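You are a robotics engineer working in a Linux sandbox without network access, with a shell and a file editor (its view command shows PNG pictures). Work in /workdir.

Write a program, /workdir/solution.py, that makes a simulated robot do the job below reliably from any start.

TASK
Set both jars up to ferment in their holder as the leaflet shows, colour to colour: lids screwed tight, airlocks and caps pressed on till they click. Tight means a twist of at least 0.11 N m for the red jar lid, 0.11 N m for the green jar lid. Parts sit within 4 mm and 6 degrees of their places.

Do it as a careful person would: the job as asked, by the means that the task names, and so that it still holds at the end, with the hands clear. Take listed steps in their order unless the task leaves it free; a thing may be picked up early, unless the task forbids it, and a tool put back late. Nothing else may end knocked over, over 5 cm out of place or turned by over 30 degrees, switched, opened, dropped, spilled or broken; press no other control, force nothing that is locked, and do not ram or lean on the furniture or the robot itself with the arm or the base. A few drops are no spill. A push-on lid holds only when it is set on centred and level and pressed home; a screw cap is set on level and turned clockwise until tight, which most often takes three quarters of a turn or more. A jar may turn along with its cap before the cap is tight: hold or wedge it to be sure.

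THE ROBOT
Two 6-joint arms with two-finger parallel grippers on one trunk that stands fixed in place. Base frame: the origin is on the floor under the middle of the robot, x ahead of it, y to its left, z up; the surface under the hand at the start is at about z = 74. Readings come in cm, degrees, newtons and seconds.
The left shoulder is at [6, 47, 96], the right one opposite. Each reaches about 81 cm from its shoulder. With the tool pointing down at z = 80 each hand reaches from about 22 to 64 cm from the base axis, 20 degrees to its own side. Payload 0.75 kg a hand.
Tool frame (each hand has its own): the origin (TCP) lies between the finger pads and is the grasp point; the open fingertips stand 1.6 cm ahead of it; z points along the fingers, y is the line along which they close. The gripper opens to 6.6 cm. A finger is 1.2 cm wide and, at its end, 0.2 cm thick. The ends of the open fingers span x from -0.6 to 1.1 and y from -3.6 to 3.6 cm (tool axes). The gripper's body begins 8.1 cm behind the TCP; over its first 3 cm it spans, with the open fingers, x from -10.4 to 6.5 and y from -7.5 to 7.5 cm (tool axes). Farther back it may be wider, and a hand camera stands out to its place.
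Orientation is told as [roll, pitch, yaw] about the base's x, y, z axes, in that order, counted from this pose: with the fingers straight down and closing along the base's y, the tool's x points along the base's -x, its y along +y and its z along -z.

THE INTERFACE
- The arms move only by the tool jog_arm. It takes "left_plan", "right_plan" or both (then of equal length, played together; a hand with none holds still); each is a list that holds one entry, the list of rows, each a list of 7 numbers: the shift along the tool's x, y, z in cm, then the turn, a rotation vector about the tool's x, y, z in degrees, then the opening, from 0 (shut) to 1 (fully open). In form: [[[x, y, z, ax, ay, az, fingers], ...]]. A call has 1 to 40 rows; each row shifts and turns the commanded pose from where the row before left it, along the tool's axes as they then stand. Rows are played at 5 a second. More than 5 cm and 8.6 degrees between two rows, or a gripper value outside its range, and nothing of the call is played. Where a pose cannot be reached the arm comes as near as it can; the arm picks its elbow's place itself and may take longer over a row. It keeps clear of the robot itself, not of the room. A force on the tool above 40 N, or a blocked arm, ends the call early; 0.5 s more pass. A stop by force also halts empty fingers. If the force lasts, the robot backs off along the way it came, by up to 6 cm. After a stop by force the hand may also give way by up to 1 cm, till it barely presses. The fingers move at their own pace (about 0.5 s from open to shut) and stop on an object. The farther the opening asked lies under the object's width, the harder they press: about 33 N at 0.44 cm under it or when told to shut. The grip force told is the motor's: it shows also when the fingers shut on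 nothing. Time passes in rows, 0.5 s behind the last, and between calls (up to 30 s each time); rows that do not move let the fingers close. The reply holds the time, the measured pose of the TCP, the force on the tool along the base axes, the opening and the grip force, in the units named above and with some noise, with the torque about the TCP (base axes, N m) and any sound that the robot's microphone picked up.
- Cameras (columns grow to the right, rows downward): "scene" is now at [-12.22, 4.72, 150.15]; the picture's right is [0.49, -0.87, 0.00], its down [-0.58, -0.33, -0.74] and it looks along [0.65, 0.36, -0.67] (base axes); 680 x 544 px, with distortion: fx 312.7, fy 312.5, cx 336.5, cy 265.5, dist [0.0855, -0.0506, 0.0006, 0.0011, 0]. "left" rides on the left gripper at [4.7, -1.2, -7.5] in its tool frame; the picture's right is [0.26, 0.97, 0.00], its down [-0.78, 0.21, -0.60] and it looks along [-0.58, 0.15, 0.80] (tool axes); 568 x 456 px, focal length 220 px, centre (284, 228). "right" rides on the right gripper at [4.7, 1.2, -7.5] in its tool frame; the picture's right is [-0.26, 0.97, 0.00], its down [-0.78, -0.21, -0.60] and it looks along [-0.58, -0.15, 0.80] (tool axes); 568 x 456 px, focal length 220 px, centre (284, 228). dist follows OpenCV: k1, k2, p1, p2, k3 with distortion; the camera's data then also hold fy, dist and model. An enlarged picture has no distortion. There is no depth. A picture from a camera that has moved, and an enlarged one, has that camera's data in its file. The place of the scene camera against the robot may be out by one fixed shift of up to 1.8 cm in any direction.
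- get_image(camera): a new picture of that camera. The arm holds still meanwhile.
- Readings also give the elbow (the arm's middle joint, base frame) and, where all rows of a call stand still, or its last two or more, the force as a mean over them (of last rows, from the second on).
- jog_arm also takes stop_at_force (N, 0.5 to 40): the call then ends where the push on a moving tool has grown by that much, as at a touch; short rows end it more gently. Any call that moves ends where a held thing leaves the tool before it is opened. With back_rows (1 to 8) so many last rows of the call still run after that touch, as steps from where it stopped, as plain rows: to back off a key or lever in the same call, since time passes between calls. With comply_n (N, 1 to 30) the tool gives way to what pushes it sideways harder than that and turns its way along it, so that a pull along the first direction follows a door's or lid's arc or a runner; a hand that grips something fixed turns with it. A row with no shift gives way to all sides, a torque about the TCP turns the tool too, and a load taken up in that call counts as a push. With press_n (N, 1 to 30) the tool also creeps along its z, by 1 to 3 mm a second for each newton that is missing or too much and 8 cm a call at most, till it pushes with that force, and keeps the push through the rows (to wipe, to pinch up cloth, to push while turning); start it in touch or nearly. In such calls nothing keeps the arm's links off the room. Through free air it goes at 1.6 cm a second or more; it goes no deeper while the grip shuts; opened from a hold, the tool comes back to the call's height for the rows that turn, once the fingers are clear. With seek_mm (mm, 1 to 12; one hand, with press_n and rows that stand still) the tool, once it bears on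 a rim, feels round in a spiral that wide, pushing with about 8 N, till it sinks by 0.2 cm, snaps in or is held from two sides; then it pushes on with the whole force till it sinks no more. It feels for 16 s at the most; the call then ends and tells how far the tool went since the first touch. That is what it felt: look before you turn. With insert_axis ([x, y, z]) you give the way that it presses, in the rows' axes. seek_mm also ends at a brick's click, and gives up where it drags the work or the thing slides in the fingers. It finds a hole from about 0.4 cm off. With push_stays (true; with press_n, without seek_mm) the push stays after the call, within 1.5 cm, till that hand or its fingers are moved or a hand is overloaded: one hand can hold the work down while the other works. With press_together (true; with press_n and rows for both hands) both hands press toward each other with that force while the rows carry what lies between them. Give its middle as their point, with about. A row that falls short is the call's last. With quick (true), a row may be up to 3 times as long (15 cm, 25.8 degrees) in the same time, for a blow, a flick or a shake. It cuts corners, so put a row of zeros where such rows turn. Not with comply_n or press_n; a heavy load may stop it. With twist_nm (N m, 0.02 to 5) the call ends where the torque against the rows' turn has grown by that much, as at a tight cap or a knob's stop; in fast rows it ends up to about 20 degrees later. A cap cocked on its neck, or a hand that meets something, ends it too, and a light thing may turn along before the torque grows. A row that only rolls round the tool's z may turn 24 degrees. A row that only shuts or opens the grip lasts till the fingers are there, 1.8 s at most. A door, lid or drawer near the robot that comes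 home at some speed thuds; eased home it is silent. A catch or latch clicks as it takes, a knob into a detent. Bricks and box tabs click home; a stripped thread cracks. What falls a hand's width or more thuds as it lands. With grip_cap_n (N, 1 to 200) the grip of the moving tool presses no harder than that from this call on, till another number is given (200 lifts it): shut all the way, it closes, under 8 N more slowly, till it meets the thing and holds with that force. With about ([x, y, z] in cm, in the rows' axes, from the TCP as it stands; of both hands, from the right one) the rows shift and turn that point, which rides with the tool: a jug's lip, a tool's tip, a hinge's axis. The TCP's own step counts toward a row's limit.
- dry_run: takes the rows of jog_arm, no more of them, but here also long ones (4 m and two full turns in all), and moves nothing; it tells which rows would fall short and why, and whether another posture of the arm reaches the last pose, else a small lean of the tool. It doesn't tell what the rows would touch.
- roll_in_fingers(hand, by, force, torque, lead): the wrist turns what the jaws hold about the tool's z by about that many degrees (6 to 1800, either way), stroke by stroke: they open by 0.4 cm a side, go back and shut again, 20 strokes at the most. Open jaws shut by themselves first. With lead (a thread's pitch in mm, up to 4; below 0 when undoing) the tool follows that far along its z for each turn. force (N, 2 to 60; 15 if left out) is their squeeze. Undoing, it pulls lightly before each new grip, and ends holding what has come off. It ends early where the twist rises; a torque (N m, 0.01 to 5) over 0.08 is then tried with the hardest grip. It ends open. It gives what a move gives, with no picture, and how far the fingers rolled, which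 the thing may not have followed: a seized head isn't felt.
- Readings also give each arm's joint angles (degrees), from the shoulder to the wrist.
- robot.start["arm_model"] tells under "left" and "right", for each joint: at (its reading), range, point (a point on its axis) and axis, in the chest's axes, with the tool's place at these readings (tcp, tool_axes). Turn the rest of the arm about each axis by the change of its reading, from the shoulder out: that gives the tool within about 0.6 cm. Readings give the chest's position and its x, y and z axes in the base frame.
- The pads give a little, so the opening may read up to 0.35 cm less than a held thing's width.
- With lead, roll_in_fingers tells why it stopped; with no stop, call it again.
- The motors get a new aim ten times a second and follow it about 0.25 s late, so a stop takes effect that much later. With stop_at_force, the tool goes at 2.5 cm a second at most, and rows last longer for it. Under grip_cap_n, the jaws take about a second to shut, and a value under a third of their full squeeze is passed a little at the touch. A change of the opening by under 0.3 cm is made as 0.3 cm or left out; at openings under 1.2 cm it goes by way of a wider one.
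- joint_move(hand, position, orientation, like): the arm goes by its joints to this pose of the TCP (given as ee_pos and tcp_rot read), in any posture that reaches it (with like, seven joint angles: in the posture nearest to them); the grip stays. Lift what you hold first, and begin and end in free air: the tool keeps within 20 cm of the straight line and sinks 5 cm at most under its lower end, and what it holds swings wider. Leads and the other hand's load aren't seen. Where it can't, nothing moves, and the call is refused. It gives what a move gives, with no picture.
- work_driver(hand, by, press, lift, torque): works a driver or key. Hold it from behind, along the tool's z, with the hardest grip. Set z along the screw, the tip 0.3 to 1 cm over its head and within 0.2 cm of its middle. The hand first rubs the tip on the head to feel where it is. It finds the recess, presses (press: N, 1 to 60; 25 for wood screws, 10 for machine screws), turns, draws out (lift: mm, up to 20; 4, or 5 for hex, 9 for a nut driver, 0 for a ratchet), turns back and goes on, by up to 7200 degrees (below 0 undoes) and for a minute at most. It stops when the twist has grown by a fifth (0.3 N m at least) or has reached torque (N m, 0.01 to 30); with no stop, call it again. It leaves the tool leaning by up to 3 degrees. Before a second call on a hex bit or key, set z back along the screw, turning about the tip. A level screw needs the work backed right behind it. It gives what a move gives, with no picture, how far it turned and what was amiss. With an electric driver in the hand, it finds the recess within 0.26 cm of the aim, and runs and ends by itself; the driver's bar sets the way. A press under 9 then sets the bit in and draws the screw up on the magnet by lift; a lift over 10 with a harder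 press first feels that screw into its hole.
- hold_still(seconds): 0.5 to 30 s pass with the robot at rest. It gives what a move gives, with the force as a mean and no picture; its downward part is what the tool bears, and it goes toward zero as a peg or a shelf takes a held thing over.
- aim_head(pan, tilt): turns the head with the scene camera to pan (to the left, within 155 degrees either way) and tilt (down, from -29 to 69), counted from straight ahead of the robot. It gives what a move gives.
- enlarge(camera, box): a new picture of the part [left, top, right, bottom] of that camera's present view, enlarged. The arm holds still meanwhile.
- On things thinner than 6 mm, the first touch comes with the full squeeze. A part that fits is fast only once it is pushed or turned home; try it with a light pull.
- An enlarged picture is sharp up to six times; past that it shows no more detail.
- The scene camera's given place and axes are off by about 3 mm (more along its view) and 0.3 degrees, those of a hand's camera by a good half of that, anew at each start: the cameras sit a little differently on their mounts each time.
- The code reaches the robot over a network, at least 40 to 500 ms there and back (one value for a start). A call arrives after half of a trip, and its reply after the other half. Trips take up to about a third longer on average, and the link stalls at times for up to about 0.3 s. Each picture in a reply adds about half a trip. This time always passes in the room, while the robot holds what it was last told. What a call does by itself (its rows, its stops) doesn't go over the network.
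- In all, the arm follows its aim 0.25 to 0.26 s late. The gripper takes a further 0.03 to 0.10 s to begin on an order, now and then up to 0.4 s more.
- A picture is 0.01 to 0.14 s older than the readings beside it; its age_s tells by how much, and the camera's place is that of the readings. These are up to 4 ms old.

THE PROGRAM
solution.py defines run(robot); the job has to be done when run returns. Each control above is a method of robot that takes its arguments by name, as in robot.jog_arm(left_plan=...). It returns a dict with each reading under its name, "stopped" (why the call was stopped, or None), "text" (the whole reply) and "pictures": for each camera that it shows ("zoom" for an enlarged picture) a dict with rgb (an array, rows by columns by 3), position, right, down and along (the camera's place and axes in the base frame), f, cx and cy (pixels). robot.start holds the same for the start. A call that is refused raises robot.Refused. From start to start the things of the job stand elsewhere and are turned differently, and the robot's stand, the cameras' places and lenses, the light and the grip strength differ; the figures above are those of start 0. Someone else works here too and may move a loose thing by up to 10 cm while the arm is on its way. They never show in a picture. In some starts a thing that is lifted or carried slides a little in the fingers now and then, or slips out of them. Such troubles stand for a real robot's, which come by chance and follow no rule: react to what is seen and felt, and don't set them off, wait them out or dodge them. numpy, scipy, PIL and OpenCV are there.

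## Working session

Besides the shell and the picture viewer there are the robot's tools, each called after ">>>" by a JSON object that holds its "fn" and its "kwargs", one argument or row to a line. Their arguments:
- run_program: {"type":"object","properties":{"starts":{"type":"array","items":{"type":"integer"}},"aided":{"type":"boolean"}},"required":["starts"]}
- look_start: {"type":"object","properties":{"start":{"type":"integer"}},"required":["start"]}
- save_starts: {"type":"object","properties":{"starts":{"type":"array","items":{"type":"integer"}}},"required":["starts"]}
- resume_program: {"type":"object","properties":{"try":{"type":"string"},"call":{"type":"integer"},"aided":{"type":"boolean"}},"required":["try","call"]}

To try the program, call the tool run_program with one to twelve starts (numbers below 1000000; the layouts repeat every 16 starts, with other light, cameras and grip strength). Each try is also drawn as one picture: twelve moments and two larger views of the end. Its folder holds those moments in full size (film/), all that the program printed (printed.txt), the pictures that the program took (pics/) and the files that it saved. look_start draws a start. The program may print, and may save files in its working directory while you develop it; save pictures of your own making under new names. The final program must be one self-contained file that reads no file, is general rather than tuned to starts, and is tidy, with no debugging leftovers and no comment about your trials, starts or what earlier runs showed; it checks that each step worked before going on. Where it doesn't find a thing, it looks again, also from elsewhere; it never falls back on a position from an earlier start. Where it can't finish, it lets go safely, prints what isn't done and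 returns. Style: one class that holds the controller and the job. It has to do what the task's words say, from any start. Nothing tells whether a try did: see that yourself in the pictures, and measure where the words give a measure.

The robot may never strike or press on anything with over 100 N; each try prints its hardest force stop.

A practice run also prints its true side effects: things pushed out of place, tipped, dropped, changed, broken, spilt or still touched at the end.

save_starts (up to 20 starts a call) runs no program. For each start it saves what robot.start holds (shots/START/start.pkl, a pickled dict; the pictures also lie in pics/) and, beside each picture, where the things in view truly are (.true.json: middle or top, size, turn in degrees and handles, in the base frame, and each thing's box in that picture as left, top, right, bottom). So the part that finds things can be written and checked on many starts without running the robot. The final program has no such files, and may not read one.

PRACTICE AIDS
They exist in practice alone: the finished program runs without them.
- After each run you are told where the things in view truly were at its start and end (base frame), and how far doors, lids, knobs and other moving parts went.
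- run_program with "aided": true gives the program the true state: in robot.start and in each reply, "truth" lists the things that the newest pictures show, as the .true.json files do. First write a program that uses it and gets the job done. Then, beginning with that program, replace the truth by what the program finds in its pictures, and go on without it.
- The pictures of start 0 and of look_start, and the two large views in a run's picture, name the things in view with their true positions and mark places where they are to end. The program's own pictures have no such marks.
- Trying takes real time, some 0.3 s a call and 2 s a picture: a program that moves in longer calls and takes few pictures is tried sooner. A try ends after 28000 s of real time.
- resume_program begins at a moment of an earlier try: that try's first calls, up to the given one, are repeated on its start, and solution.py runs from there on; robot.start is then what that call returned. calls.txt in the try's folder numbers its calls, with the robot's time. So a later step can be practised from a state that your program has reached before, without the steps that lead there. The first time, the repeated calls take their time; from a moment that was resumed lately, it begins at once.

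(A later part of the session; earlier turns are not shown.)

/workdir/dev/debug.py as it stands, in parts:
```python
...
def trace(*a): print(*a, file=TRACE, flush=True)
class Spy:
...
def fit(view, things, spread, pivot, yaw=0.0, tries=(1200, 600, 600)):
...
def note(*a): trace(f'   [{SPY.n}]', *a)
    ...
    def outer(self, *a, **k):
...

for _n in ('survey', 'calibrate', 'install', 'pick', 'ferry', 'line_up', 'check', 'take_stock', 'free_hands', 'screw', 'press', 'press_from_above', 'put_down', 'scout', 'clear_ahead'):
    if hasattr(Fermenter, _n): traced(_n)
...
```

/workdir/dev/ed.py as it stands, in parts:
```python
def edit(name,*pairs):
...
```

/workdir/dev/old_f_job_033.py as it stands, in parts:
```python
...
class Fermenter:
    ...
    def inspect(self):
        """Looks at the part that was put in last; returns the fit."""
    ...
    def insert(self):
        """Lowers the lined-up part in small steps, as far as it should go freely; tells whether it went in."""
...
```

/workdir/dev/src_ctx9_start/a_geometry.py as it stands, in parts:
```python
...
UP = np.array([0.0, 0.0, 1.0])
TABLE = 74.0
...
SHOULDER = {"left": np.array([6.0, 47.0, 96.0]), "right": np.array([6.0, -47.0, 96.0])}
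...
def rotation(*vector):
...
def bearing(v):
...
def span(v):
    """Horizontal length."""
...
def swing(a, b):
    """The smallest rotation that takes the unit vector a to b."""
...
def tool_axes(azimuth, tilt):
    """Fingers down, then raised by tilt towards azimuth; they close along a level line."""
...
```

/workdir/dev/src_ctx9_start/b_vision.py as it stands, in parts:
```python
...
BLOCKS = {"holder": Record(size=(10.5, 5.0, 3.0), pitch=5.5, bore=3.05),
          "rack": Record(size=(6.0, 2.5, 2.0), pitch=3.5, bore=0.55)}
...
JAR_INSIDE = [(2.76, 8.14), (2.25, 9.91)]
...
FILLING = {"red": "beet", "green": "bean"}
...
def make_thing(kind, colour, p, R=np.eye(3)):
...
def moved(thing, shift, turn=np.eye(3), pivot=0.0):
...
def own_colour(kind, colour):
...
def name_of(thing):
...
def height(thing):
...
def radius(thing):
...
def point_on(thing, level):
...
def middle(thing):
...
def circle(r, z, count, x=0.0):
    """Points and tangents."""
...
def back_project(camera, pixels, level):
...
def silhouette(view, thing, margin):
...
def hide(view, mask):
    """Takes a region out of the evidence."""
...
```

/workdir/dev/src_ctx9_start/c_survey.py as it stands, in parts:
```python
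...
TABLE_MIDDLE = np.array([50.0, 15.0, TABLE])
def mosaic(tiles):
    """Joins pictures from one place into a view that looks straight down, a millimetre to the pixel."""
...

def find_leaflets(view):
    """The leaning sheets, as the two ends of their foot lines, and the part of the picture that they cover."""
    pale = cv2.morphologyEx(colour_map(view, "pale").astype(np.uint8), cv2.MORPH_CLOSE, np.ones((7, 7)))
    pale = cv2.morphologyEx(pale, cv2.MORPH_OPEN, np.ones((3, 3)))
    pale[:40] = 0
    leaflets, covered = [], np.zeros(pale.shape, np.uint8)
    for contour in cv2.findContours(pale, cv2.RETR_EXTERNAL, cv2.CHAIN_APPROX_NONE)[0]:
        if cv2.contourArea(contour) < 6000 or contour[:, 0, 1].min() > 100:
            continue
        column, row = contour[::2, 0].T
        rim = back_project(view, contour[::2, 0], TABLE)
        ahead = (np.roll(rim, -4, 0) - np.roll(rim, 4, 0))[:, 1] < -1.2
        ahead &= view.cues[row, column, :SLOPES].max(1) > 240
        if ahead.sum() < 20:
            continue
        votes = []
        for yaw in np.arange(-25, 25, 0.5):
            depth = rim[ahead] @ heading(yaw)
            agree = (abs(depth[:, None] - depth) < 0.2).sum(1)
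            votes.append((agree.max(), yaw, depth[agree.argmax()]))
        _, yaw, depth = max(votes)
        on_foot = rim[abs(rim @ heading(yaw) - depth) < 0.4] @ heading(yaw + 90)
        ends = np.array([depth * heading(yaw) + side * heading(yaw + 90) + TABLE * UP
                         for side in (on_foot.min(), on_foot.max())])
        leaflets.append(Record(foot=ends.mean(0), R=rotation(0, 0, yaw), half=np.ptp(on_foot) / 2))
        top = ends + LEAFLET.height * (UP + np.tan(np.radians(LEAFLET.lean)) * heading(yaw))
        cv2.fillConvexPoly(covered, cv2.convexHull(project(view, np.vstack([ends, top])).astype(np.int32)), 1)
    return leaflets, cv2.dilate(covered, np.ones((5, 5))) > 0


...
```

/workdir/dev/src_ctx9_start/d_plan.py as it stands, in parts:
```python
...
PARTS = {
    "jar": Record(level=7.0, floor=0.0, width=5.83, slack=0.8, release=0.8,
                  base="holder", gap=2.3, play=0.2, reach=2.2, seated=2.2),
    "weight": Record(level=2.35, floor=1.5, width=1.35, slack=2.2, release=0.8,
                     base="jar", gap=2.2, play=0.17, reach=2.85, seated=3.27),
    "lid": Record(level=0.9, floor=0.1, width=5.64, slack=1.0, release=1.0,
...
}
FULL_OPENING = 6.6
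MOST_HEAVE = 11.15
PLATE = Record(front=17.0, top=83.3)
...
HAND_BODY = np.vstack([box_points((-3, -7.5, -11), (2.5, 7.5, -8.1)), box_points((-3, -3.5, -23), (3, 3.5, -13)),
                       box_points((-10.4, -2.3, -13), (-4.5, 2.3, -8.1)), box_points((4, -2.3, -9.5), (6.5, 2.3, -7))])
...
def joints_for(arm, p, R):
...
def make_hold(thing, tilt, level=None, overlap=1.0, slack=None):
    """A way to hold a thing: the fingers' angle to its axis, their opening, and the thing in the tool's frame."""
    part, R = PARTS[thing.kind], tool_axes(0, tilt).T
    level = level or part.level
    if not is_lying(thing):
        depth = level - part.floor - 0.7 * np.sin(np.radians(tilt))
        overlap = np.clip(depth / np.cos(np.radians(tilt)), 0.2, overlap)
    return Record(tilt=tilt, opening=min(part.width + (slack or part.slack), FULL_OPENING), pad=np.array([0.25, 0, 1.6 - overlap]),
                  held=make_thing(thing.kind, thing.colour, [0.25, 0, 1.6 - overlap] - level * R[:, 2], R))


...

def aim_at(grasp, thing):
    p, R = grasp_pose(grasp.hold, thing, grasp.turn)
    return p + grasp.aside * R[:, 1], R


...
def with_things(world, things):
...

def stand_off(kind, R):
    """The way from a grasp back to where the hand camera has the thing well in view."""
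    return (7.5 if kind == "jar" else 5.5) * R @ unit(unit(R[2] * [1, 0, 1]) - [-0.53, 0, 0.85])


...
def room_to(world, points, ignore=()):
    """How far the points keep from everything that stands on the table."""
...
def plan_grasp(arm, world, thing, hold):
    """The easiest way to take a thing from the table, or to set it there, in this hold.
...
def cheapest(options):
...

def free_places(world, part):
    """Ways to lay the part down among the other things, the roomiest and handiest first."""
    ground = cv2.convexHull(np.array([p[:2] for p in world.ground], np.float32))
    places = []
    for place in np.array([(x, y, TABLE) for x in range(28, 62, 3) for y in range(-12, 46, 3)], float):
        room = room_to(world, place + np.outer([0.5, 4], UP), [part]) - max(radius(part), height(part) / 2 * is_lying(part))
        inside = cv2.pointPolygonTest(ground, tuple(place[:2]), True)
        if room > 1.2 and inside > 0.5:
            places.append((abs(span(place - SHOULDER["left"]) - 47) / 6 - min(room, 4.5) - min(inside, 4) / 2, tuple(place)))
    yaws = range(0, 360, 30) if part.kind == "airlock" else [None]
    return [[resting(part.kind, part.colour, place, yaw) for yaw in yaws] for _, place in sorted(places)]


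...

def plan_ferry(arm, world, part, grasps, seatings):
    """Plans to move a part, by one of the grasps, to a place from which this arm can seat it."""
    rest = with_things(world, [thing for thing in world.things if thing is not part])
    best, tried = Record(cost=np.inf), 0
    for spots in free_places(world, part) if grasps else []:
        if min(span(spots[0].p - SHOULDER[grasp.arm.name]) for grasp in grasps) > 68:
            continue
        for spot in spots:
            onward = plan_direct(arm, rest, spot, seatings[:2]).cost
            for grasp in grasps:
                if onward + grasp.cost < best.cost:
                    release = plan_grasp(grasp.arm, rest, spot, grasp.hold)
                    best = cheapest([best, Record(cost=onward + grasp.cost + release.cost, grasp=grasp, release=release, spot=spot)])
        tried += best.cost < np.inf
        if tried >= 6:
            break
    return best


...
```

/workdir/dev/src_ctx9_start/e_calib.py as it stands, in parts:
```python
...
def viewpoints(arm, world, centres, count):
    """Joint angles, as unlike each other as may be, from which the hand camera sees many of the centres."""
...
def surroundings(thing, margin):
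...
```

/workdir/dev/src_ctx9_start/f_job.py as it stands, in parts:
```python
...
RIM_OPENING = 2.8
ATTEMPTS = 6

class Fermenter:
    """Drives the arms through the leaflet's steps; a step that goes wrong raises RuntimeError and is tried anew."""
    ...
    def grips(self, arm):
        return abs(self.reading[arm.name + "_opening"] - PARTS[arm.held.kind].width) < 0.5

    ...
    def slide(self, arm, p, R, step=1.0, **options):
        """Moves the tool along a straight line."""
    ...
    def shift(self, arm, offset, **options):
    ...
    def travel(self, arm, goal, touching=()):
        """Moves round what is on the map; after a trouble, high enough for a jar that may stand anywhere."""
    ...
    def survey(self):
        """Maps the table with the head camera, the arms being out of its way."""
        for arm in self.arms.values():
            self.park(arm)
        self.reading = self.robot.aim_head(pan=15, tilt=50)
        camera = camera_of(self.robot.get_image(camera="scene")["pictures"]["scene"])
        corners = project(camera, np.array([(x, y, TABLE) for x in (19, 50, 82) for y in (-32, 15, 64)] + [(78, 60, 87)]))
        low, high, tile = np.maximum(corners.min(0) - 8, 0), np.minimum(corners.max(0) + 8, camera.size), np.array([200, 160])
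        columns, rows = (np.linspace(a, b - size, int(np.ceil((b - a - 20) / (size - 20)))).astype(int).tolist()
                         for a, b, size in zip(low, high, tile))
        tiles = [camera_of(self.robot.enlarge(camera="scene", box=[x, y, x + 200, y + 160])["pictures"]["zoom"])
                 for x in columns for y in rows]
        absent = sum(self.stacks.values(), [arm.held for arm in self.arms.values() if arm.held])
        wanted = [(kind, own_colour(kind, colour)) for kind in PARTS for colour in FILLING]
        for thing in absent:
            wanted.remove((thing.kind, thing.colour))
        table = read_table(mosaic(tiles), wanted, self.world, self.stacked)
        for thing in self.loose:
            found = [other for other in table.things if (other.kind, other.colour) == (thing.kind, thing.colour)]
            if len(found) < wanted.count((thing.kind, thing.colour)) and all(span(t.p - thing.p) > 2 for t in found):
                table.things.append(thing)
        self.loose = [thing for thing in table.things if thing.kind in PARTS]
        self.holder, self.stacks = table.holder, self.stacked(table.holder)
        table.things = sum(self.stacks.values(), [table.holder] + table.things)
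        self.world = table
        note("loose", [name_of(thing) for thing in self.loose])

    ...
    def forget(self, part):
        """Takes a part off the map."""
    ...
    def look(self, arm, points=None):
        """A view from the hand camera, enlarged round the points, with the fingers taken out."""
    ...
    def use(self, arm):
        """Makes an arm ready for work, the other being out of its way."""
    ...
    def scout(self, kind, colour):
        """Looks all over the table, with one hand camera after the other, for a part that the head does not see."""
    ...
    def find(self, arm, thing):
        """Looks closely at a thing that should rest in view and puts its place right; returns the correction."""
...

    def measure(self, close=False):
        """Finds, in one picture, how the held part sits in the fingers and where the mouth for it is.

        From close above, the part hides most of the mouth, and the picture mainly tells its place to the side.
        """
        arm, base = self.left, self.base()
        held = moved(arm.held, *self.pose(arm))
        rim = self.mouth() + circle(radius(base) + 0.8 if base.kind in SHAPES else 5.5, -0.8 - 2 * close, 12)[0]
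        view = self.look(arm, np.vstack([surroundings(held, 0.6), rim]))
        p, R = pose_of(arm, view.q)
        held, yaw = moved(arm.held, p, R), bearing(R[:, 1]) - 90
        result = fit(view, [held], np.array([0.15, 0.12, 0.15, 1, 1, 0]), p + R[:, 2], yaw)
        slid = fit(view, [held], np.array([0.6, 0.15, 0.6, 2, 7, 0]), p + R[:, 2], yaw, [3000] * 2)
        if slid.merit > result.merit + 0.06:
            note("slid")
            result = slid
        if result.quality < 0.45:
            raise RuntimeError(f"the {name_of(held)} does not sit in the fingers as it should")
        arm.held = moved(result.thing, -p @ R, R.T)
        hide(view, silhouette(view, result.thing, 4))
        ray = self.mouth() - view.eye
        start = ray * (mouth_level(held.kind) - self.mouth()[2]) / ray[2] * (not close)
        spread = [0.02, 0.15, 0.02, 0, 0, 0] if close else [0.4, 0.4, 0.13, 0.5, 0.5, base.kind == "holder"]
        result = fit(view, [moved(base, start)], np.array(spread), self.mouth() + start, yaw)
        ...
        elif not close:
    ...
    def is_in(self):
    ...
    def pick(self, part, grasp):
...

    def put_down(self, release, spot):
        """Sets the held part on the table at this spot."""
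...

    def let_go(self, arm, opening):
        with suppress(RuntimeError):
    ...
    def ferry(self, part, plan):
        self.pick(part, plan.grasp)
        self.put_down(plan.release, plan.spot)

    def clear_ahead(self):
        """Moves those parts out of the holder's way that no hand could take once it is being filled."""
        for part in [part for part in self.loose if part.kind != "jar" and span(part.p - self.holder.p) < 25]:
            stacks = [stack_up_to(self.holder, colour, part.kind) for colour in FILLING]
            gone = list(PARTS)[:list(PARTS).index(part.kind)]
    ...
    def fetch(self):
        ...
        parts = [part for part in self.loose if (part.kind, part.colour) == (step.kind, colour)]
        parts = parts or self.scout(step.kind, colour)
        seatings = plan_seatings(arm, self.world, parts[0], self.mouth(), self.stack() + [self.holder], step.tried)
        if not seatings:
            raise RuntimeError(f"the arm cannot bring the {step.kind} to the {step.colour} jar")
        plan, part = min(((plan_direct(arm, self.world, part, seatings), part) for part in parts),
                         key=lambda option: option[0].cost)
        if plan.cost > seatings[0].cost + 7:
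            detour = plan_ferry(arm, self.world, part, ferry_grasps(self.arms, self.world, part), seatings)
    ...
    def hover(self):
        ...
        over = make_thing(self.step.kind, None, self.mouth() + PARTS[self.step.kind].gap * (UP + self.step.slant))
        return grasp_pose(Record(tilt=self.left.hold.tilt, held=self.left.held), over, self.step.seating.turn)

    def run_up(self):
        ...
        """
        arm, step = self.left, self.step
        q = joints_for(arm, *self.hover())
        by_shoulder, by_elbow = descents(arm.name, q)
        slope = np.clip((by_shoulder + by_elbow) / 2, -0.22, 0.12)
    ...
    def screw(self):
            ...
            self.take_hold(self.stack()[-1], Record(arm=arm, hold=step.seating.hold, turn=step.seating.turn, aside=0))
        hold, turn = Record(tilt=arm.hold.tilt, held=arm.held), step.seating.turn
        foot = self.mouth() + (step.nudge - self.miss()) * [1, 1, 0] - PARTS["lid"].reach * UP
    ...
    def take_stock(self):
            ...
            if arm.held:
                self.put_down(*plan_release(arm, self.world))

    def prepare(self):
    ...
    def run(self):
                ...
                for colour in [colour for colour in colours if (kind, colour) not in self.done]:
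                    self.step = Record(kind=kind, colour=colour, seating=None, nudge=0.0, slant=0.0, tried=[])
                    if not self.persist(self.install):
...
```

View /workdir/pics/a.png

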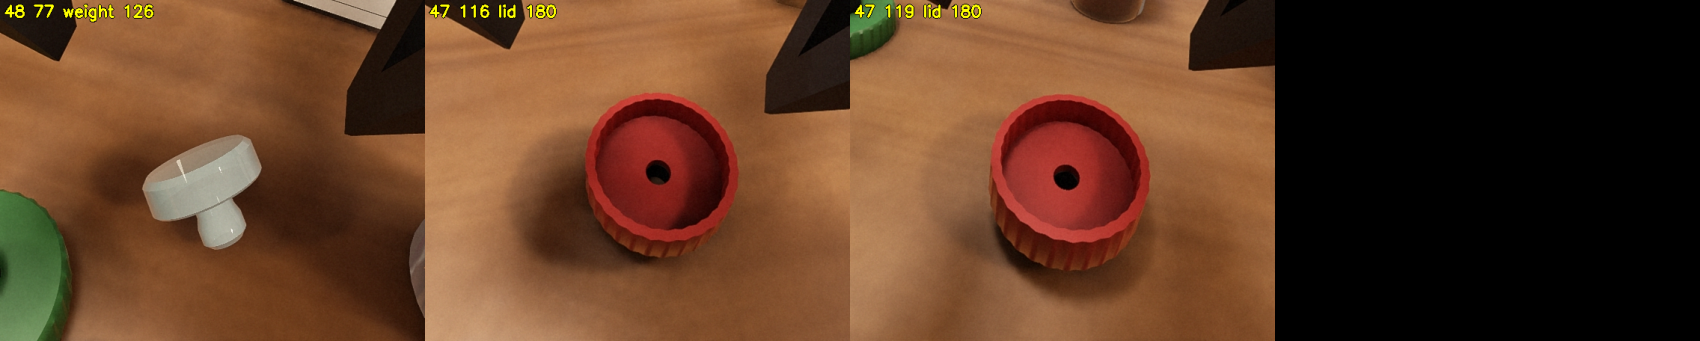

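```bash
cd /workdir/dev && cat ed.py && python3 - <<'E'
import sys; sys.path.insert(0,'/workdir/dev')
from ed import edit
edit('b_vision',
('# Round things stand on their origin','# Wooden blocks:'),
'''# Round things stand on their origin, with z as their axis. profile: (radius, height) of the outside;
# rings: sharp circular edges; under: those that show only from below; paint: (radius, height, colour) samples,
# None being the thing's own colour; pitches: the angles from upright at which it rests, the usual one first.
SHAPES = {
    "jar": Record(profile=[(2.97, 0.27), (2.97, 9.0), (2.555, 10.15), (2.555, 11.47)],
                  rings=[(2.565, 11.47), (2.225, 11.47), (2.975, 0.27)], under=[],
                  paint=[(1.5, 7.4, None), (1.3, 6.4, None), (2.4, 11.47, "pale")], pitches=[0, 90]),
    "weight": Record(profile=[(2.06, 0.14), (2.06, 1.08), (0.685, 1.08), (0.685, 2.0), (0.805, 2.2), (0.805, 2.67),
                              (0.61, 2.88)],
                     rings=[(2.065, 0.14), (2.065, 1.08), (0.685, 1.16), (0.807, 2.67), (0.61, 2.88)], under=[],
                     paint=[(1.7, 0.8, "pale"), (0.4, 2.2, "pale")], pitches=[0, 127]),
    "lid": Record(profile=[(2.945, 0), (2.945, 1.6), (2.825, 1.74), (1.1, 1.76), (1.1, 2.89)],
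                  rings=[(2.945, 0.035), (2.825, 1.74), (1.095, 1.79), (1.105, 2.88), (0.513, 2.89)],
                  under=[(2.58, 0.0), (0.513, 1.5)],
                  paint=[(2.5, 0.4, None), (2.4, 1.4, None), (0.7, 2.5, "dark")], pitches=[0, 180]),
    "airlock": Record(profile=[(0.38, 0), (0.48, 0.2), (0.48, 1.5), (0.89, 1.5), (1.655, 2.225), (1.64, 2.555),
                               (1.64, 6.84)],
                      rings=[(0.38, 0.0), (0.89, 1.51), (1.655, 2.225), (1.637, 2.555), (1.637, 6.84), (1.36, 6.84)],
                      under=[], paint=[(0.2, 0.6, None), (1.2, 2.8, None), (1.2, 4.4, None), (1.2, 6.2, None)],
                      pitches=[90]),
    "float": Record(profile=[(0.985, 0), (0.985, 3.17)], rings=[(0.99, 0.085), (0.99, 2.79), (0.973, 3.17)],
                    under=[(0.68, 0.0)], paint=[(0.4, 1.4, "pale"), (0.6, 3.1, "pale"), (0.3, 3.1, "pale")],
                    pitches=[0, 90, 180]),
    "cap": Record(profile=[(1.987, 0.12), (1.987, 1.29)], rings=[(1.99, 0.14), (1.984, 1.29)], under=[(1.7, 0.0)],
                  paint=[(1.6, 0.4, None), (1.4, 1.2, None)], pitches=[0, 180]),
}
''',
'''def is_lying(thing):
    return abs(thing.R[2, 2]) < 0.7
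''','''def pitch_of(thing):
    return np.degrees(np.arccos(np.clip(thing.R[2, 2], -1, 1)))


def is_lying(thing):
    return 20 < pitch_of(thing) < 160


def has_fallen(thing):
    return abs(pitch_of(thing) - SHAPES[thing.kind].pitches[0]) > 20
''',
'''        inside = [circle(r, z, 48) for r, z in JAR_INSIDE if thing.kind == "jar"]
''','''        inside = [circle(r, z, 48) for r, z in JAR_INSIDE if thing.kind == "jar"]
        inside += [circle(r, z, 48) for r, z in shape.under if eye[2] < -0.2 * span(eye)]
''')
edit('c_survey',
('def resting(','    seeds = {'),
'''def resting(kind, colour, place, pitch=0, yaw=0):
    """A thing on the table with its middle over this place, its axis tipped by pitch towards yaw."""
    thing = make_thing(kind, colour, [place[0], place[1], TABLE], rotation(0, 0, yaw) @ rotation(0, pitch, 0))
    axis = thing.R[:, 2]
    lift = max(0, *[r * span(axis) - z * axis[2] for r, z in SHAPES[kind].profile])
    return moved(thing, lift * UP - height(thing) / 2 * axis * [1, 1, 0])


def all_round(kind, colour, place, pitch, step):
    """The ways for a thing to rest at this place and pitch, at yaws a step apart."""
    return [resting(kind, colour, place, pitch, yaw) for yaw in range(0, 360, step if pitch % 180 else 360)]


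def spot(view, kind, colour, pitch=0, centre=TABLE_MIDDLE):
    """Looks all over a mosaic for a thing resting on the table; returns the fit that it confirms best."""
    turns, tint = kind in BLOCKS or pitch % 180 > 0, FILLING[colour] if kind == "jar" else colour or "pale"
    if kind in BLOCKS:
        marks = [("red", (-5.5, -4, 3)), ("green", (5.5, -4, 3))] if kind == "holder" else [("dark", (-3.5, 0, 2))]
        forms = [(make_thing(kind, None, centre, rotation(0, 0, yaw)), tint, rotation(0, 0, yaw) @ at)
                 for tint, at in marks for yaw in range(0, 360, 6)]
    elif turns:
        forms = [(thing, tint, middle(thing) - centre) for thing in all_round(kind, colour, centre, pitch, 12)]
    else:
        marks = {"jar": [(0, 0, 7)], "float": [(0, 0, 3.1)]}.get(kind, [(-1.6, 0, 1.3), (1.6, 0, 1.3)])
        forms = [(resting(kind, colour, centre, pitch), tint, np.array(at)) for at in marks]
''',
'''    return max([fit(view, [guess], spread, middle(guess), tries=[1200]) for guess in shortlist] + [Record(quality=0.0)],
               key=lambda result: result.quality)
''','''    return surest(fit(view, [guess], spread, middle(guess), tries=[1200]) for guess in shortlist)


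def surest(results):
    return max(results, key=lambda result: result.quality, default=Record(quality=0.0))
''',
'''    result = spot(flat, kind, colour, back_project(view, [view.centre], TABLE)[0])
''','''    centre = back_project(view, [view.centre], TABLE)[0]
    result = surest(spot(flat, kind, colour, pitch, centre) for pitch in SHAPES[kind].pitches)
''',
'''    results = [result for result in results if result.quality > 0.45]
    if not results:
        raise RuntimeError("the holder is not to be seen")
    return max(results, key=lambda result: result.quality).thing
''','''    if surest(results).quality < 0.45:
        raise RuntimeError("the holder is not to be seen")
    return surest(results).thing


def find_things(view, wanted, known):
    """Finds the wanted (kind, colour) things; one that does not show is as it was known to be, or has fallen over."""
    things, missing, order = [], [], ["jar", "lid", "airlock", "weight", "cap", "float", "rack"]

    def keep(thing):
        things.append(thing)
        hide(view, silhouette(view, thing, 2))

    for kind, colour in sorted(wanted + [("rack", None)], key=lambda entry: order.index(entry[0])):
        result = spot(view, kind, colour, SHAPES[kind].pitches[0] if kind in SHAPES else 0)
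        if result.quality > 0.6:
            keep(result.thing)
        elif kind in SHAPES:
            missing.append((kind, colour))
    for kind, colour in missing:
        unseen = [thing for thing in known if (thing.kind, thing.colour) == (kind, colour)
                  and all(span(middle(other) - middle(thing)) > 2 for other in things)]
        fallen = surest(spot(view, kind, colour, pitch) for pitch in SHAPES[kind].pitches[1:] if not unseen)
        if unseen or fallen.quality > 0.6:
            keep(unseen[0] if unseen else fallen.thing)
    return things
''',
'def read_table(view, wanted, earlier, stacked):','def read_table(view, wanted, known, earlier, stacked):',
'''    earlier is the last such map, if any; stacked gives, for a holder, the parts that stand in it.
''','''    known are the loose parts on the earlier such map, if any; stacked gives, for a holder, the parts that stand in it.
''',
('    order = ["jar", "lid", "airlock", "weight", "cap", "float", "rack"]\n    for kind, colour in sorted(wanted + [("rack", None)], key=lambda entry: order.index(entry[0])):\n        result = spot(view, kind, colour)\n','    hide(view, silhouette(view, holder, 2))'),
'''    table.things = find_things(view, wanted, known)
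''',
'table = Record(holder=holder, things=[], sag=sag,','table = Record(holder=holder, sag=sag,')
E
grep -n "is_lying\|resting(" src/*.py | cut -c1-170
```

```text
def edit(name,*pairs):
    path=name if '/' in name else f'/workdir/dev/src/{name}.py'; s=open(path).read()
    for a,b in zip(pairs[::2],pairs[1::2]):
        if isinstance(a,tuple):
            i=s.index(a[0]); j=s.index(a[1],i); s=s[:i]+b+s[j:]
        else:
            assert s.count(a)==1,(s.count(a),a); s=s.replace(a,b)
    open(path,'w').write(s)
src/b_vision.py:76:def is_lying(thing):
src/c_survey.py:24:def resting(kind, colour, place, pitch=0, yaw=0):
src/c_survey.py:34:    return [resting(kind, colour, place, pitch, yaw) for yaw in range(0, 360, step if pitch % 180 else 360)]
src/c_survey.py:48:        forms = [(resting(kind, colour, centre, pitch), tint, np.array(at)) for at in marks]
src/c_survey.py:80:    return fit(view, result.things, np.array([0.4, 0.4, 0.1, 0, 0, 4 * is_lying(result.thing)]), middle(result.thing))
src/d_plan.py:69:    if not is_lying(thing):
src/d_plan.py:78:    if is_lying(thing):
src/d_plan.py:179:    if is_lying(thing):
src/d_plan.py:244:    if is_lying(part):
src/d_plan.py:251:        grasp.cost += ((abs(grasp.hold.tilt) - 90 * is_lying(part)) / 35) ** 2
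src/d_plan.py:260:        room = room_to(world, place + np.outer([0.5, 4], UP), [part]) - max(radius(part), height(part) / 2 * is_lying(part))
src/d_plan.py:265:    return [[resting(part.kind, part.colour, place, yaw) for yaw in yaws] for _, place in sorted(places)]
src/f_job.py:244:        result = fit(view, [thing], np.array([0.5, 0.5, 0.15, 0, 0, 4 * is_lying(thing)]), middle(thing))
```

```bash
cd /workdir/dev && grep -n "\.pad\b" src/*.py | grep -v np.pad; python3 - <<'E'
import sys; sys.path.insert(0,'/workdir/dev')
from ed import edit
edit('c_survey',
'def find_leaflets(view):','''def find_pose(views, part):
    """The way of resting, near where the part is mapped, that these close views confirm best.

    Either way up a part has much the same outline, so edges that show on its underside count extra.
    """
    options = []
    for pitch in SHAPES[part.kind].pitches:
        for guess in all_round(part.kind, part.colour, middle(part), pitch, 30):
            spread = np.array([0.8, 0.8, 0.15, 0, 0, 10 * is_lying(guess)])
            results = [fit(view, [guess], spread, middle(guess), tries=[1500]) for view in views]
            quality = np.mean([result.quality for result in results]) + 0.03 * (pitch == 180)
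            options.append(Record(quality=quality, thing=surest(results).thing))
    return surest(options)


def find_leaflets(view):''')
edit('d_plan',
'FULL_OPENING = 6.6\n','''# Where the pads take a part that has fallen over, and the slants from which a flat part falls upright.
FALLEN_LEVELS = {"jar": 5.5, "weight": 0.6, "lid": 0.8, "float": 2.4, "cap": 0.4}
SLANTS = [0, 25, 40, 55]
FULL_OPENING = 6.6
''',
('    level = level or part.level\n','def aim_at'),
'''    level, width = level or part.level, part.width
    if has_fallen(thing):
        level, width = FALLEN_LEVELS[thing.kind], 2 * radius(thing) - 0.15
        overlap = np.clip(point_on(thing, level)[2] - TABLE - 0.5, 0.3, overlap)
    elif not is_lying(thing):
        depth = level - part.floor - 0.7 * np.sin(np.radians(tilt))
        overlap = np.clip(depth / np.cos(np.radians(tilt)), 0.2, overlap)
    return Record(tilt=tilt, width=width, opening=min(width + (slack or part.slack), FULL_OPENING),
                  held=make_thing(thing.kind, thing.colour, [0.25, 0, 1.6 - overlap] - level * R[:, 2], R))


def actual_hold(arm):
    """The arm's hold, with the thing as it truly sits in the fingers."""
    return Record(**{**vars(arm.hold), "held": arm.held})


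def grasp_pose(hold, thing, turn):
    """The tool pose that has the held thing where thing is; turn is the tool's angle round that thing's axis."""
    axis, tilt = thing.R[:, 2], hold.tilt - np.copysign(pitch_of(thing), hold.tilt)
    if is_lying(thing):
        R = rotation(*axis * turn) @ tool_axes(bearing(axis) + 180 * (hold.tilt < 0), tilt)
    else:
        R = tool_axes(turn, tilt)
    R = swing(R @ hold.held.R[:, 2], axis) @ R
    return thing.p - R @ hold.held.p, R


''',
('def free_places(','def plan_ferry('),
'''def free_places(world, part, pitch):
    """Ways to lay the part down at this pitch among the other things, the roomiest and handiest first."""
    ground = cv2.convexHull(np.array([p[:2] for p in world.ground], np.float32))
    size, places = max(radius(part), height(part) / 2 * (pitch > 0)), []
    for place in np.array([(x, y, TABLE) for x in range(28, 62, 3) for y in range(-12, 46, 3)], float):
        room = room_to(world, place + np.outer([0.5, 4], UP), [part]) - size
        inside = cv2.pointPolygonTest(ground, tuple(place[:2]), True)
        if room > 1.2 and inside > 0.5:
            distance_off = abs(span(place - SHOULDER["left"]) - 47)
            places.append((distance_off / 6 - min(room, 4.5) - min(inside, 4) / 2, tuple(place)))
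    return [all_round(part.kind, part.colour, place, pitch, 30) for _, place in sorted(places)]


def plan_release(arm, world, hold):
    """A way to set down what is held so, as nearly in its usual pose as the table lets the hand turn it."""
    part, options = hold.held, []
    for pitch in SLANTS if 2 * radius(part) > height(part) else SHAPES[part.kind].pitches[:2]:
        p, R = grasp_pose(hold, resting(part.kind, part.colour, TABLE_MIDDLE, pitch), 0)
        lift = max(0.0, TABLE + 1 - (HAND_BODY @ R.T + p)[:, 2].min())
        if lift < 0.3:
            break
    for spots in free_places(world, part, pitch)[:40]:
        for spot in [moved(spot, lift * UP) for spot in spots]:
            release = plan_grasp(arm, world, spot, hold)
            options.append(Record(cost=release.cost, release=release, spot=spot))
        if sum(option.cost < 6 for option in options) > 3:
            break
    plan = cheapest(options)
    plan.cost += abs(pitch - SHAPES[part.kind].pitches[0]) / 10 + 2 * lift
    return plan


def plan_righting(arms, world, part):
    """Plans to take a fallen part in a hold in which it can be set down upright, or more nearly so."""
    holds = [make_hold(part, side * (pitch_of(part) - lean)) for side in (1, -1) for lean in (12, 22, 30, 36, 42, 48)]
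    grasps = [plan_grasp(arm, world, part, hold) for arm in arms.values() for hold in holds]
    rest, plans = without(world, part), []
    for grasp in sorted(grasps, key=lambda grasp: grasp.cost + abs(grasp.hold.tilt) / 5)[:5]:
        if grasp.cost < np.inf:
            plans.append(plan_release(grasp.arm, rest, grasp.hold))
            plans[-1].grasp = grasp
            plans[-1].cost += grasp.cost
    return cheapest(plans)


''',
'''    rest = with_things(world, [thing for thing in world.things if thing is not part])
    best, tried = Record(cost=np.inf), 0
    for spots in free_places(world, part) if grasps else []:
''','''    rest, best, tried = without(world, part), Record(cost=np.inf), 0
    for spots in free_places(world, part, SHAPES[part.kind].pitches[0]) if grasps else []:
''',
'def stand_off(kind, R):','''def without(world, part):
    return with_things(world, [thing for thing in world.things if thing is not part])


def stand_off(kind, R):''')
edit('f_job',
'''abs(self.reading[arm.name + "_opening"] - PARTS[arm.held.kind].width) < 0.5''','''abs(self.reading[arm.name + "_opening"] - arm.hold.width) < 0.5''',
('        table = read_table(mosaic(tiles), wanted,','        self.loose = [thing for thing in table.things'),
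'''        table = read_table(mosaic(tiles), wanted, self.loose, self.world, self.stacked)
''',
'''    def measure(self, close=False):''','''    def inspect(self, part):
        """Looks at a part from several sides, to tell which way up it has come to rest."""
        arm, views = self.arms["left" if part.p[1] > 0 else "right"], []
        self.use(arm)
        for q in viewpoints(arm, self.world, middle(part)[None], 3):
            self.travel(arm, q)
            views.append(self.look(arm, surroundings(part, 2.5)))
        if views:
            result = find_pose(views, part)
            note("pose", "q%.2f" % result.quality, "pitch %.0f" % pitch_of(result.thing), middle(result.thing))
            if result.quality < 0.5:
                self.forget(part)
                raise RuntimeError(f"the {name_of(part)} is not where it was")
            part.p, part.R = result.thing.p, result.thing.R

    def measure(self, close=False):''',
('    def put_down(self, release, spot):','    def let_go('),
'''    def put_down(self, plan):
        """Sets the held part on the table at the plan's spot."""
        arm, spot = plan.release.arm, plan.spot
        p, R = grasp_pose(actual_hold(arm), spot, plan.release.turn)
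        self.travel(arm, joints_for(arm, p + 2.5 * UP, R))
        self.slide(arm, p - 0.1 * UP, R, step=0.4)
        self.let_go(arm, arm.hold.opening)
        if pitch_of(spot) < 70:
            vars(spot).update(vars(resting(spot.kind, spot.colour, middle(spot))))
        self.loose.append(spot)
        self.world.things.append(spot)
        self.shift(arm, stand_off(spot.kind, R))
        self.find(arm, spot)

''',
'''        self.put_down(plan.release, plan.spot)
''','''        self.put_down(plan)

    def set_upright(self, part):
        """Turns a fallen part over; how it then lies has to be seen anew."""
        plan = plan_righting(self.arms, self.world, part)
        if plan.cost == np.inf:
            raise RuntimeError(f"neither hand can set the {name_of(part)} upright")
        note("righting", plan.grasp.arm.name, plan.grasp.hold.tilt, "cost %.1f" % plan.cost, "pitch %.0f" % pitch_of(plan.spot), plan.spot.p)
        self.ferry(part, plan)
        raise RuntimeError(f"the {name_of(part)} had fallen over")
''',
'''        for part in [part for part in self.loose if part.kind != "jar" and span(part.p - self.holder.p) < 25]:
''','''        near = [part for part in self.loose if span(part.p - self.holder.p) < 25 and not has_fallen(part)]
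        for part in [part for part in near if part.kind != "jar"]:
''',
'''        parts = parts or self.scout(step.kind, colour)
''','''        parts = parts or self.scout(step.kind, colour)
        for part in parts:
            if step.attempts > 1 or has_fallen(part):
                self.inspect(part)
            if has_fallen(part):
                self.set_upright(part)
''',
'''grasp_pose(Record(tilt=self.left.hold.tilt, held=self.left.held), over,''','''grasp_pose(actual_hold(self.left), over,''',
'''hold, turn = Record(tilt=arm.hold.tilt, held=arm.held), step.seating.turn''','''hold, turn = actual_hold(arm), step.seating.turn''',
'''        arm, step = self.left, self.step
        if step.seating and not self.is_in()''','''        arm, step = self.left, self.step
        step.attempts += 1
        if step.seating and not self.is_in()''',
'''                self.put_down(*plan_release(arm, self.world))
''','''                plan = plan_release(arm, self.world, actual_hold(arm))
                if plan.cost == np.inf:
                    raise RuntimeError(f"there is no room for the {name_of(arm.held)}")
                self.put_down(plan)
''',
'nudge=0.0, slant=0.0, tried=[])','nudge=0.0, slant=0.0, tried=[], attempts=0)',
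'ATTEMPTS = 6','ATTEMPTS = 8')
E
sed -i "s/'scout', 'clear_ahead')/'scout', 'clear_ahead', 'inspect', 'set_upright')/" debug.py
cat > x5.py <<'E'


# test: each part is overturned just before its step
ODD = {'jar': [90], 'weight': [127], 'lid': [180], 'float': [90], 'cap': [180]}
def overturn(self, part, pitch):
    arm = self.left
    holds = [make_hold(part, t) for t in ((-40, -35, 40, 48) if pitch > 100 else (40, 45, 48, -35))]
    grasp = cheapest([plan_grasp(arm, self.world, part, h) for h in holds])
    if grasp.cost > 12: return trace('   TEST cannot overturn')
    rest = without(self.world, part); best = None
    for spots in free_places(rest, part, 90)[:10]:
        for spot in spots:
            spot = resting(part.kind, part.colour, middle(spot), min(pitch, 125), bearing(spot.R[:, 2]))
            p, R = grasp_pose(grasp.hold, spot, 0); lift = max(0.0, TABLE + 1 - (HAND_BODY @ R.T + p)[:, 2].min()); spot = moved(spot, lift * UP)
            r = plan_grasp(arm, rest, spot, grasp.hold)
            if best is None or r.cost < best[0].cost: best = r, spot
        if best[0].cost < 5: break
    if best[0].cost == np.inf: return trace('   TEST no place to overturn')
    self.pick(part, grasp); p, R = grasp_pose(actual_hold(arm), best[1], best[0].turn)
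    self.travel(arm, joints_for(arm, p + 2.5 * UP, R)); self.slide(arm, p, R, step=0.4); self.let_go(arm, arm.hold.opening); self.shift(arm, 4 * UP)
    raise RuntimeError('TEST overturned ' + part.kind)
_fetch = Fermenter.fetch
def fetch(self):
    s = self.step
    if s.attempts == 1 and s.kind in ODD and not hasattr(s, 'tested'):
        s.tested = True
        parts = [p for p in self.loose if (p.kind, p.colour) == (s.kind, own_colour(s.kind, s.colour))]
        if parts: overturn(self, min(parts, key=lambda p: span(p.p - SHOULDER['left'])), ODD[s.kind][0])
    return _fetch(self)
Fermenter.fetch = fetch
E
cd .. && python3 dev/build.py -x dev/x5.py && echo ok
```

```text
ok
```

```bash
cd /workdir/dev && python3 - <<'E'
import sys; sys.path.insert(0,'/workdir/dev')
from ed import edit
edit('f_job',
'''        if pitch_of(spot) < 70:
            vars(spot).update(vars(resting(spot.kind, spot.colour, middle(spot))))
''','''        if round(pitch_of(spot)) in SLANTS[1:]:
            spot = resting(spot.kind, spot.colour, middle(spot))
''',
'''        parts = parts or self.scout(step.kind, colour)
''','''        parts = [part for part in parts if not has_fallen(part)] or parts or self.scout(step.kind, colour)
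''')
E
cd .. && python3 dev/build.py -x dev/x5.py && echo ok
```

```text
ok
```

>>> {"fn": "run_program", "kwargs": {
  "starts": [49,50,52],
  "aided": true
}}

```text
start 49: the program ran to its end; ended at 2908 s after 1074 calls; force stops 0; side effects: none; picture: runs/040_start49/film.png
truly, at the start (base frame, cm): jar holder middle [55.6, 6.2, 75.5], turned 3.0 degrees; beet jar middle [60.5, 46.4, 79.7], turned -37.0 degrees; glass weight middle [64.1, 33.9, 75.4], turned 110.0 degrees; airlock float middle [53.7, 15.5, 75.6], turned 106.0 degrees; bean jar middle [43.4, 38.8, 79.7], turned 8.0 degrees; glass weight middle [45.1, 16.3, 75.4], turned 154.0 degrees; airlock float middle [40.1, -16.4, 75.6], turned -61.0 degrees; red jar lid middle [45.2, 27.7, 75.4], turned 169.0 degrees; red airlock middle [34.2, 14.7, 75.6], turned 159.0 degrees; red airlock cap middle [56.0, -16.4, 74.6], turned -140.0 degrees; green jar lid middle [62.1, 22.2, 75.4], turned -3.0 degrees; green airlock middle [56.8, -4.6, 75.6], turned -96.0 degrees; green airlock cap middle [47.5, -6.9, 74.6], turned -36.0 degrees; drying block middle [63.0, -7.5, 75.0], turned -90.0 degrees
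truly, at the end (base frame, cm): jar holder middle [55.7, 6.3, 75.5], turned 3.0 degrees; beet jar middle [53.7, 37.8, 76.9], turned 2.0 degrees; glass weight middle [61.0, 6.5, 84.4], turned 75.0 degrees; airlock float middle [49.3, 16.4, 74.9], turned -36.0 degrees; bean jar middle [61.2, 6.6, 80.5], turned 133.0 degrees; glass weight middle [49.5, 33.0, 75.5], turned -180.0 degrees; airlock float middle [40.1, -16.4, 75.6], turned -61.0 degrees; red jar lid middle [45.2, 27.7, 75.4], turned 169.0 degrees; red airlock middle [34.2, 14.7, 75.6], turned 159.0 degrees; red airlock cap middle [56.0, -16.4, 74.6], turned -140.0 degrees; green jar lid middle [61.2, 6.6, 86.5], turned -173.0 degrees; green airlock middle [61.2, 6.6, 89.8], turned 136.0 degrees; green airlock cap middle [47.5, -6.9, 74.6], turned -36.0 degrees; hub nut middle [41.5, 58.0, 74.8], turned 0.0 degrees; lock peg middle [41.5, 66.0, 76.1], turned -90.0 degrees; square slider middle [51.0, 56.5, 75.5], turned -96.0 degrees
Trouble: TEST overturned jar
Trouble: the green jar had fallen over
Trouble: TEST overturned jar
Trouble: no red jar is to be seen
Trouble: no red jar is to be seen
Trouble: no red jar is to be seen
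Trouble: no red jar is to be seen
Trouble: no red jar is to be seen
Trouble: no red jar is to be seen
Trouble: no red jar is to be seen
Trouble: TEST overturned weight
Trouble: TEST overturned lid
Trouble: TEST overturned float
Trouble: neither hand can set the float upright
Trouble: neither hand can set the float upright
Trouble: neither hand can set the float upright
Trouble: neither hand can set the float upright
Trouble: neither hand can set the float upright
Trouble: neither hand can set the float upright
Trouble: neither hand can set the float upright
Not done: jar (red), weight (red), lid (red), airlock (red), float (red), float (green), cap (red), cap (green)

start 50: the program ran to its end; ended at 1668 s after 814 calls; force stops 0; side effects: none; picture: runs/040_start50/film.png
truly, at the start (base frame, cm): jar holder middle [50.3, 7.4, 75.5], turned -110.0 degrees; beet jar middle [35.9, 1.2, 79.7], turned -162.0 degrees; glass weight middle [37.5, 36.4, 75.4], turned 26.0 degrees; airlock float middle [38.2, 18.2, 75.6], turned 65.0 degrees; bean jar middle [33.6, 25.7, 79.7], turned 151.0 degrees; glass weight middle [57.6, 27.4, 75.4], turned 23.0 degrees; airlock float middle [28.5, -20.8, 75.6], turned -147.0 degrees; red jar lid middle [45.9, 28.5, 75.4], turned 69.0 degrees; red airlock middle [60.9, -19.1, 75.6], turned -115.0 degrees; red airlock cap middle [39.0, -9.0, 74.6], turned -103.0 degrees; green jar lid middle [28.8, 16.0, 75.4], turned 165.0 degrees; green airlock middle [46.5, -11.9, 75.6], turned 79.0 degrees; green airlock cap middle [26.7, 3.7, 74.6], turned 54.0 degrees; drying block middle [53.0, -17.5, 75.0], turned -90.0 degrees; square slider middle [41.0, 46.5, 75.5], turned -96.0 degrees; hub nut middle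 [31.5, 48.0, 74.8], turned 0.0 degrees
truly, at the end (base frame, cm): jar holder middle [50.4, 7.4, 75.5], turned -110.0 degrees; beet jar middle [52.3, 12.6, 80.5], turned 27.0 degrees; glass weight middle [32.5, -1.8, 75.5], turned 18.0 degrees; airlock float middle [34.2, 8.0, 74.9], turned -26.0 degrees; bean jar middle [48.4, 2.3, 80.5], turned 43.0 degrees; glass weight middle [48.3, 2.3, 84.4], turned -172.0 degrees; airlock float middle [28.5, -20.8, 75.6], turned -147.0 degrees; red jar lid middle [45.9, 28.5, 75.4], turned 69.0 degrees; red airlock middle [60.9, -19.1, 75.6], turned -115.0 degrees; red airlock cap middle [39.0, -9.0, 74.6], turned -103.0 degrees; green jar lid middle [48.4, 2.3, 86.5], turned -36.0 degrees; green airlock middle [48.4, 2.3, 89.8], turned 119.0 degrees; green airlock cap middle [26.7, 3.7, 74.6], turned 54.0 degrees; lock peg middle [31.5, 56.0, 76.1], turned -90.0 degrees; hub nut middle [31.5, 48.0, 74.8], turned 0.0 degrees; square slider middle [41.0, 54.5, 75.5], turned -86.0 degrees
Trouble: TEST overturned jar
Trouble: the green jar had fallen over
Trouble: TEST overturned jar
Trouble: the red jar had fallen over
Trouble: TEST overturned weight
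Trouble: neither hand can get at the weight
Trouble: neither hand can get at the weight
Trouble: neither hand can get at the weight
Trouble: neither hand can get at the weight
Trouble: neither hand can get at the weight
Trouble: neither hand can get at the weight
Trouble: neither hand can get at the weight
Trouble: neither hand can get at the weight
Trouble: TEST overturned lid
Trouble: TEST overturned float
Trouble: the float is not where it was
Trouble: the float is not where it was
Trouble: the float is not where it was
Trouble: the float is not where it was
Trouble: the float is not where it was
Trouble: the float is not where it was
Trouble: the float is not where it was
Not done: weight (red), lid (red), airlock (red), float (red), float (green), cap (red), cap (green)

start 52: the program ran to its end; ended at 1592 s after 691 calls; force stops 0; side effects: none; picture: runs/040_start52/film.png
truly, at the start (base frame, cm): jar holder middle [50.9, 6.3, 75.5], turned -74.0 degrees; beet jar middle [38.2, 6.8, 79.7], turned 83.0 degrees; glass weight middle [29.4, 38.5, 75.4], turned -151.0 degrees; airlock float middle [26.9, 18.7, 75.6], turned 32.0 degrees; bean jar middle [55.4, 36.2, 79.7], turned 138.0 degrees; glass weight middle [37.4, 15.2, 75.4], turned -15.0 degrees; airlock float middle [33.5, -26.0, 75.6], turned 170.0 degrees; red jar lid middle [27.7, 6.1, 75.4], turned -130.0 degrees; red airlock middle [44.0, -3.4, 75.6], turned -85.0 degrees; red airlock cap middle [27.1, -4.4, 74.6], turned -97.0 degrees; green jar lid middle [43.2, 32.2, 75.4], turned -118.0 degrees; green airlock middle [35.6, -12.7, 75.6], turned 27.0 degrees; green airlock cap middle [44.8, -9.6, 74.6], turned 47.0 degrees; drying block middle [53.0, -17.5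, 75.0], turned -90.0 degrees; square slider middle [41.0, 46.5, 75.5], turned -96.0 degrees; hub nut middle [31.5, 48.0, 74.8], turned 0.0 degrees
truly, at the end (base frame, cm): jar holder middle [50.9, 5.9, 75.5], turned -75.0 degrees; beet jar middle [38.4, 20.1, 76.9], turned -60.0 degrees; glass weight middle [32.6, 30.2, 75.5], turned -154.0 degrees; airlock float middle [26.9, 18.7, 75.6], turned 32.0 degrees; bean jar middle [52.4, 0.6, 80.6], turned 73.0 degrees; glass weight middle [32.7, 12.0, 75.5], turned -54.0 degrees; airlock float middle [33.5, -26.0, 75.6], turned 170.0 degrees; red jar lid middle [27.7, 6.1, 75.4], turned -130.0 degrees; red airlock middle [44.0, -3.4, 75.6], turned -85.0 degrees; red airlock cap middle [27.1, -4.4, 74.6], turned -97.0 degrees; green jar lid middle [43.2, 32.2, 75.4], turned -118.0 degrees; green airlock middle [35.6, -12.7, 75.6], turned 27.0 degrees; green airlock cap middle [44.8, -9.6, 74.6], turned 47.0 degrees; lock peg middle [31.5, 56.0, 76.1], turned -90.0 degrees; hub nut middle [31.5, 48.0, 74.8], turned 0.0 degrees; square slider middle [41.0, 54.5, 75.5], turned -86.0 degrees
Trouble: TEST overturned jar
Trouble: the green jar is not where it was
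Trouble: the green jar is not where it was
Trouble: the green jar had fallen over
Trouble: TEST overturned jar
Trouble: the red jar is not where it was
Trouble: the red jar is not where it was
Trouble: the red jar is not where it was
Trouble: the red jar is not where it was
Trouble: the red jar is not where it was
Trouble: the red jar is not where it was
Trouble: the red jar is not where it was
Trouble: TEST overturned weight
Trouble: the weight is not where it was
Trouble: the weight is not where it was
Trouble: neither hand can set the weight upright
Trouble: the weight is not where it was
Trouble: the weight is not where it was
Trouble: the weight is not where it was
Trouble: the weight is not where it was
Not done: jar (red), weight (red), weight (green), lid (red), lid (green), airlock (red), airlock (green), float (red), float (green), cap (red), cap (green)
```

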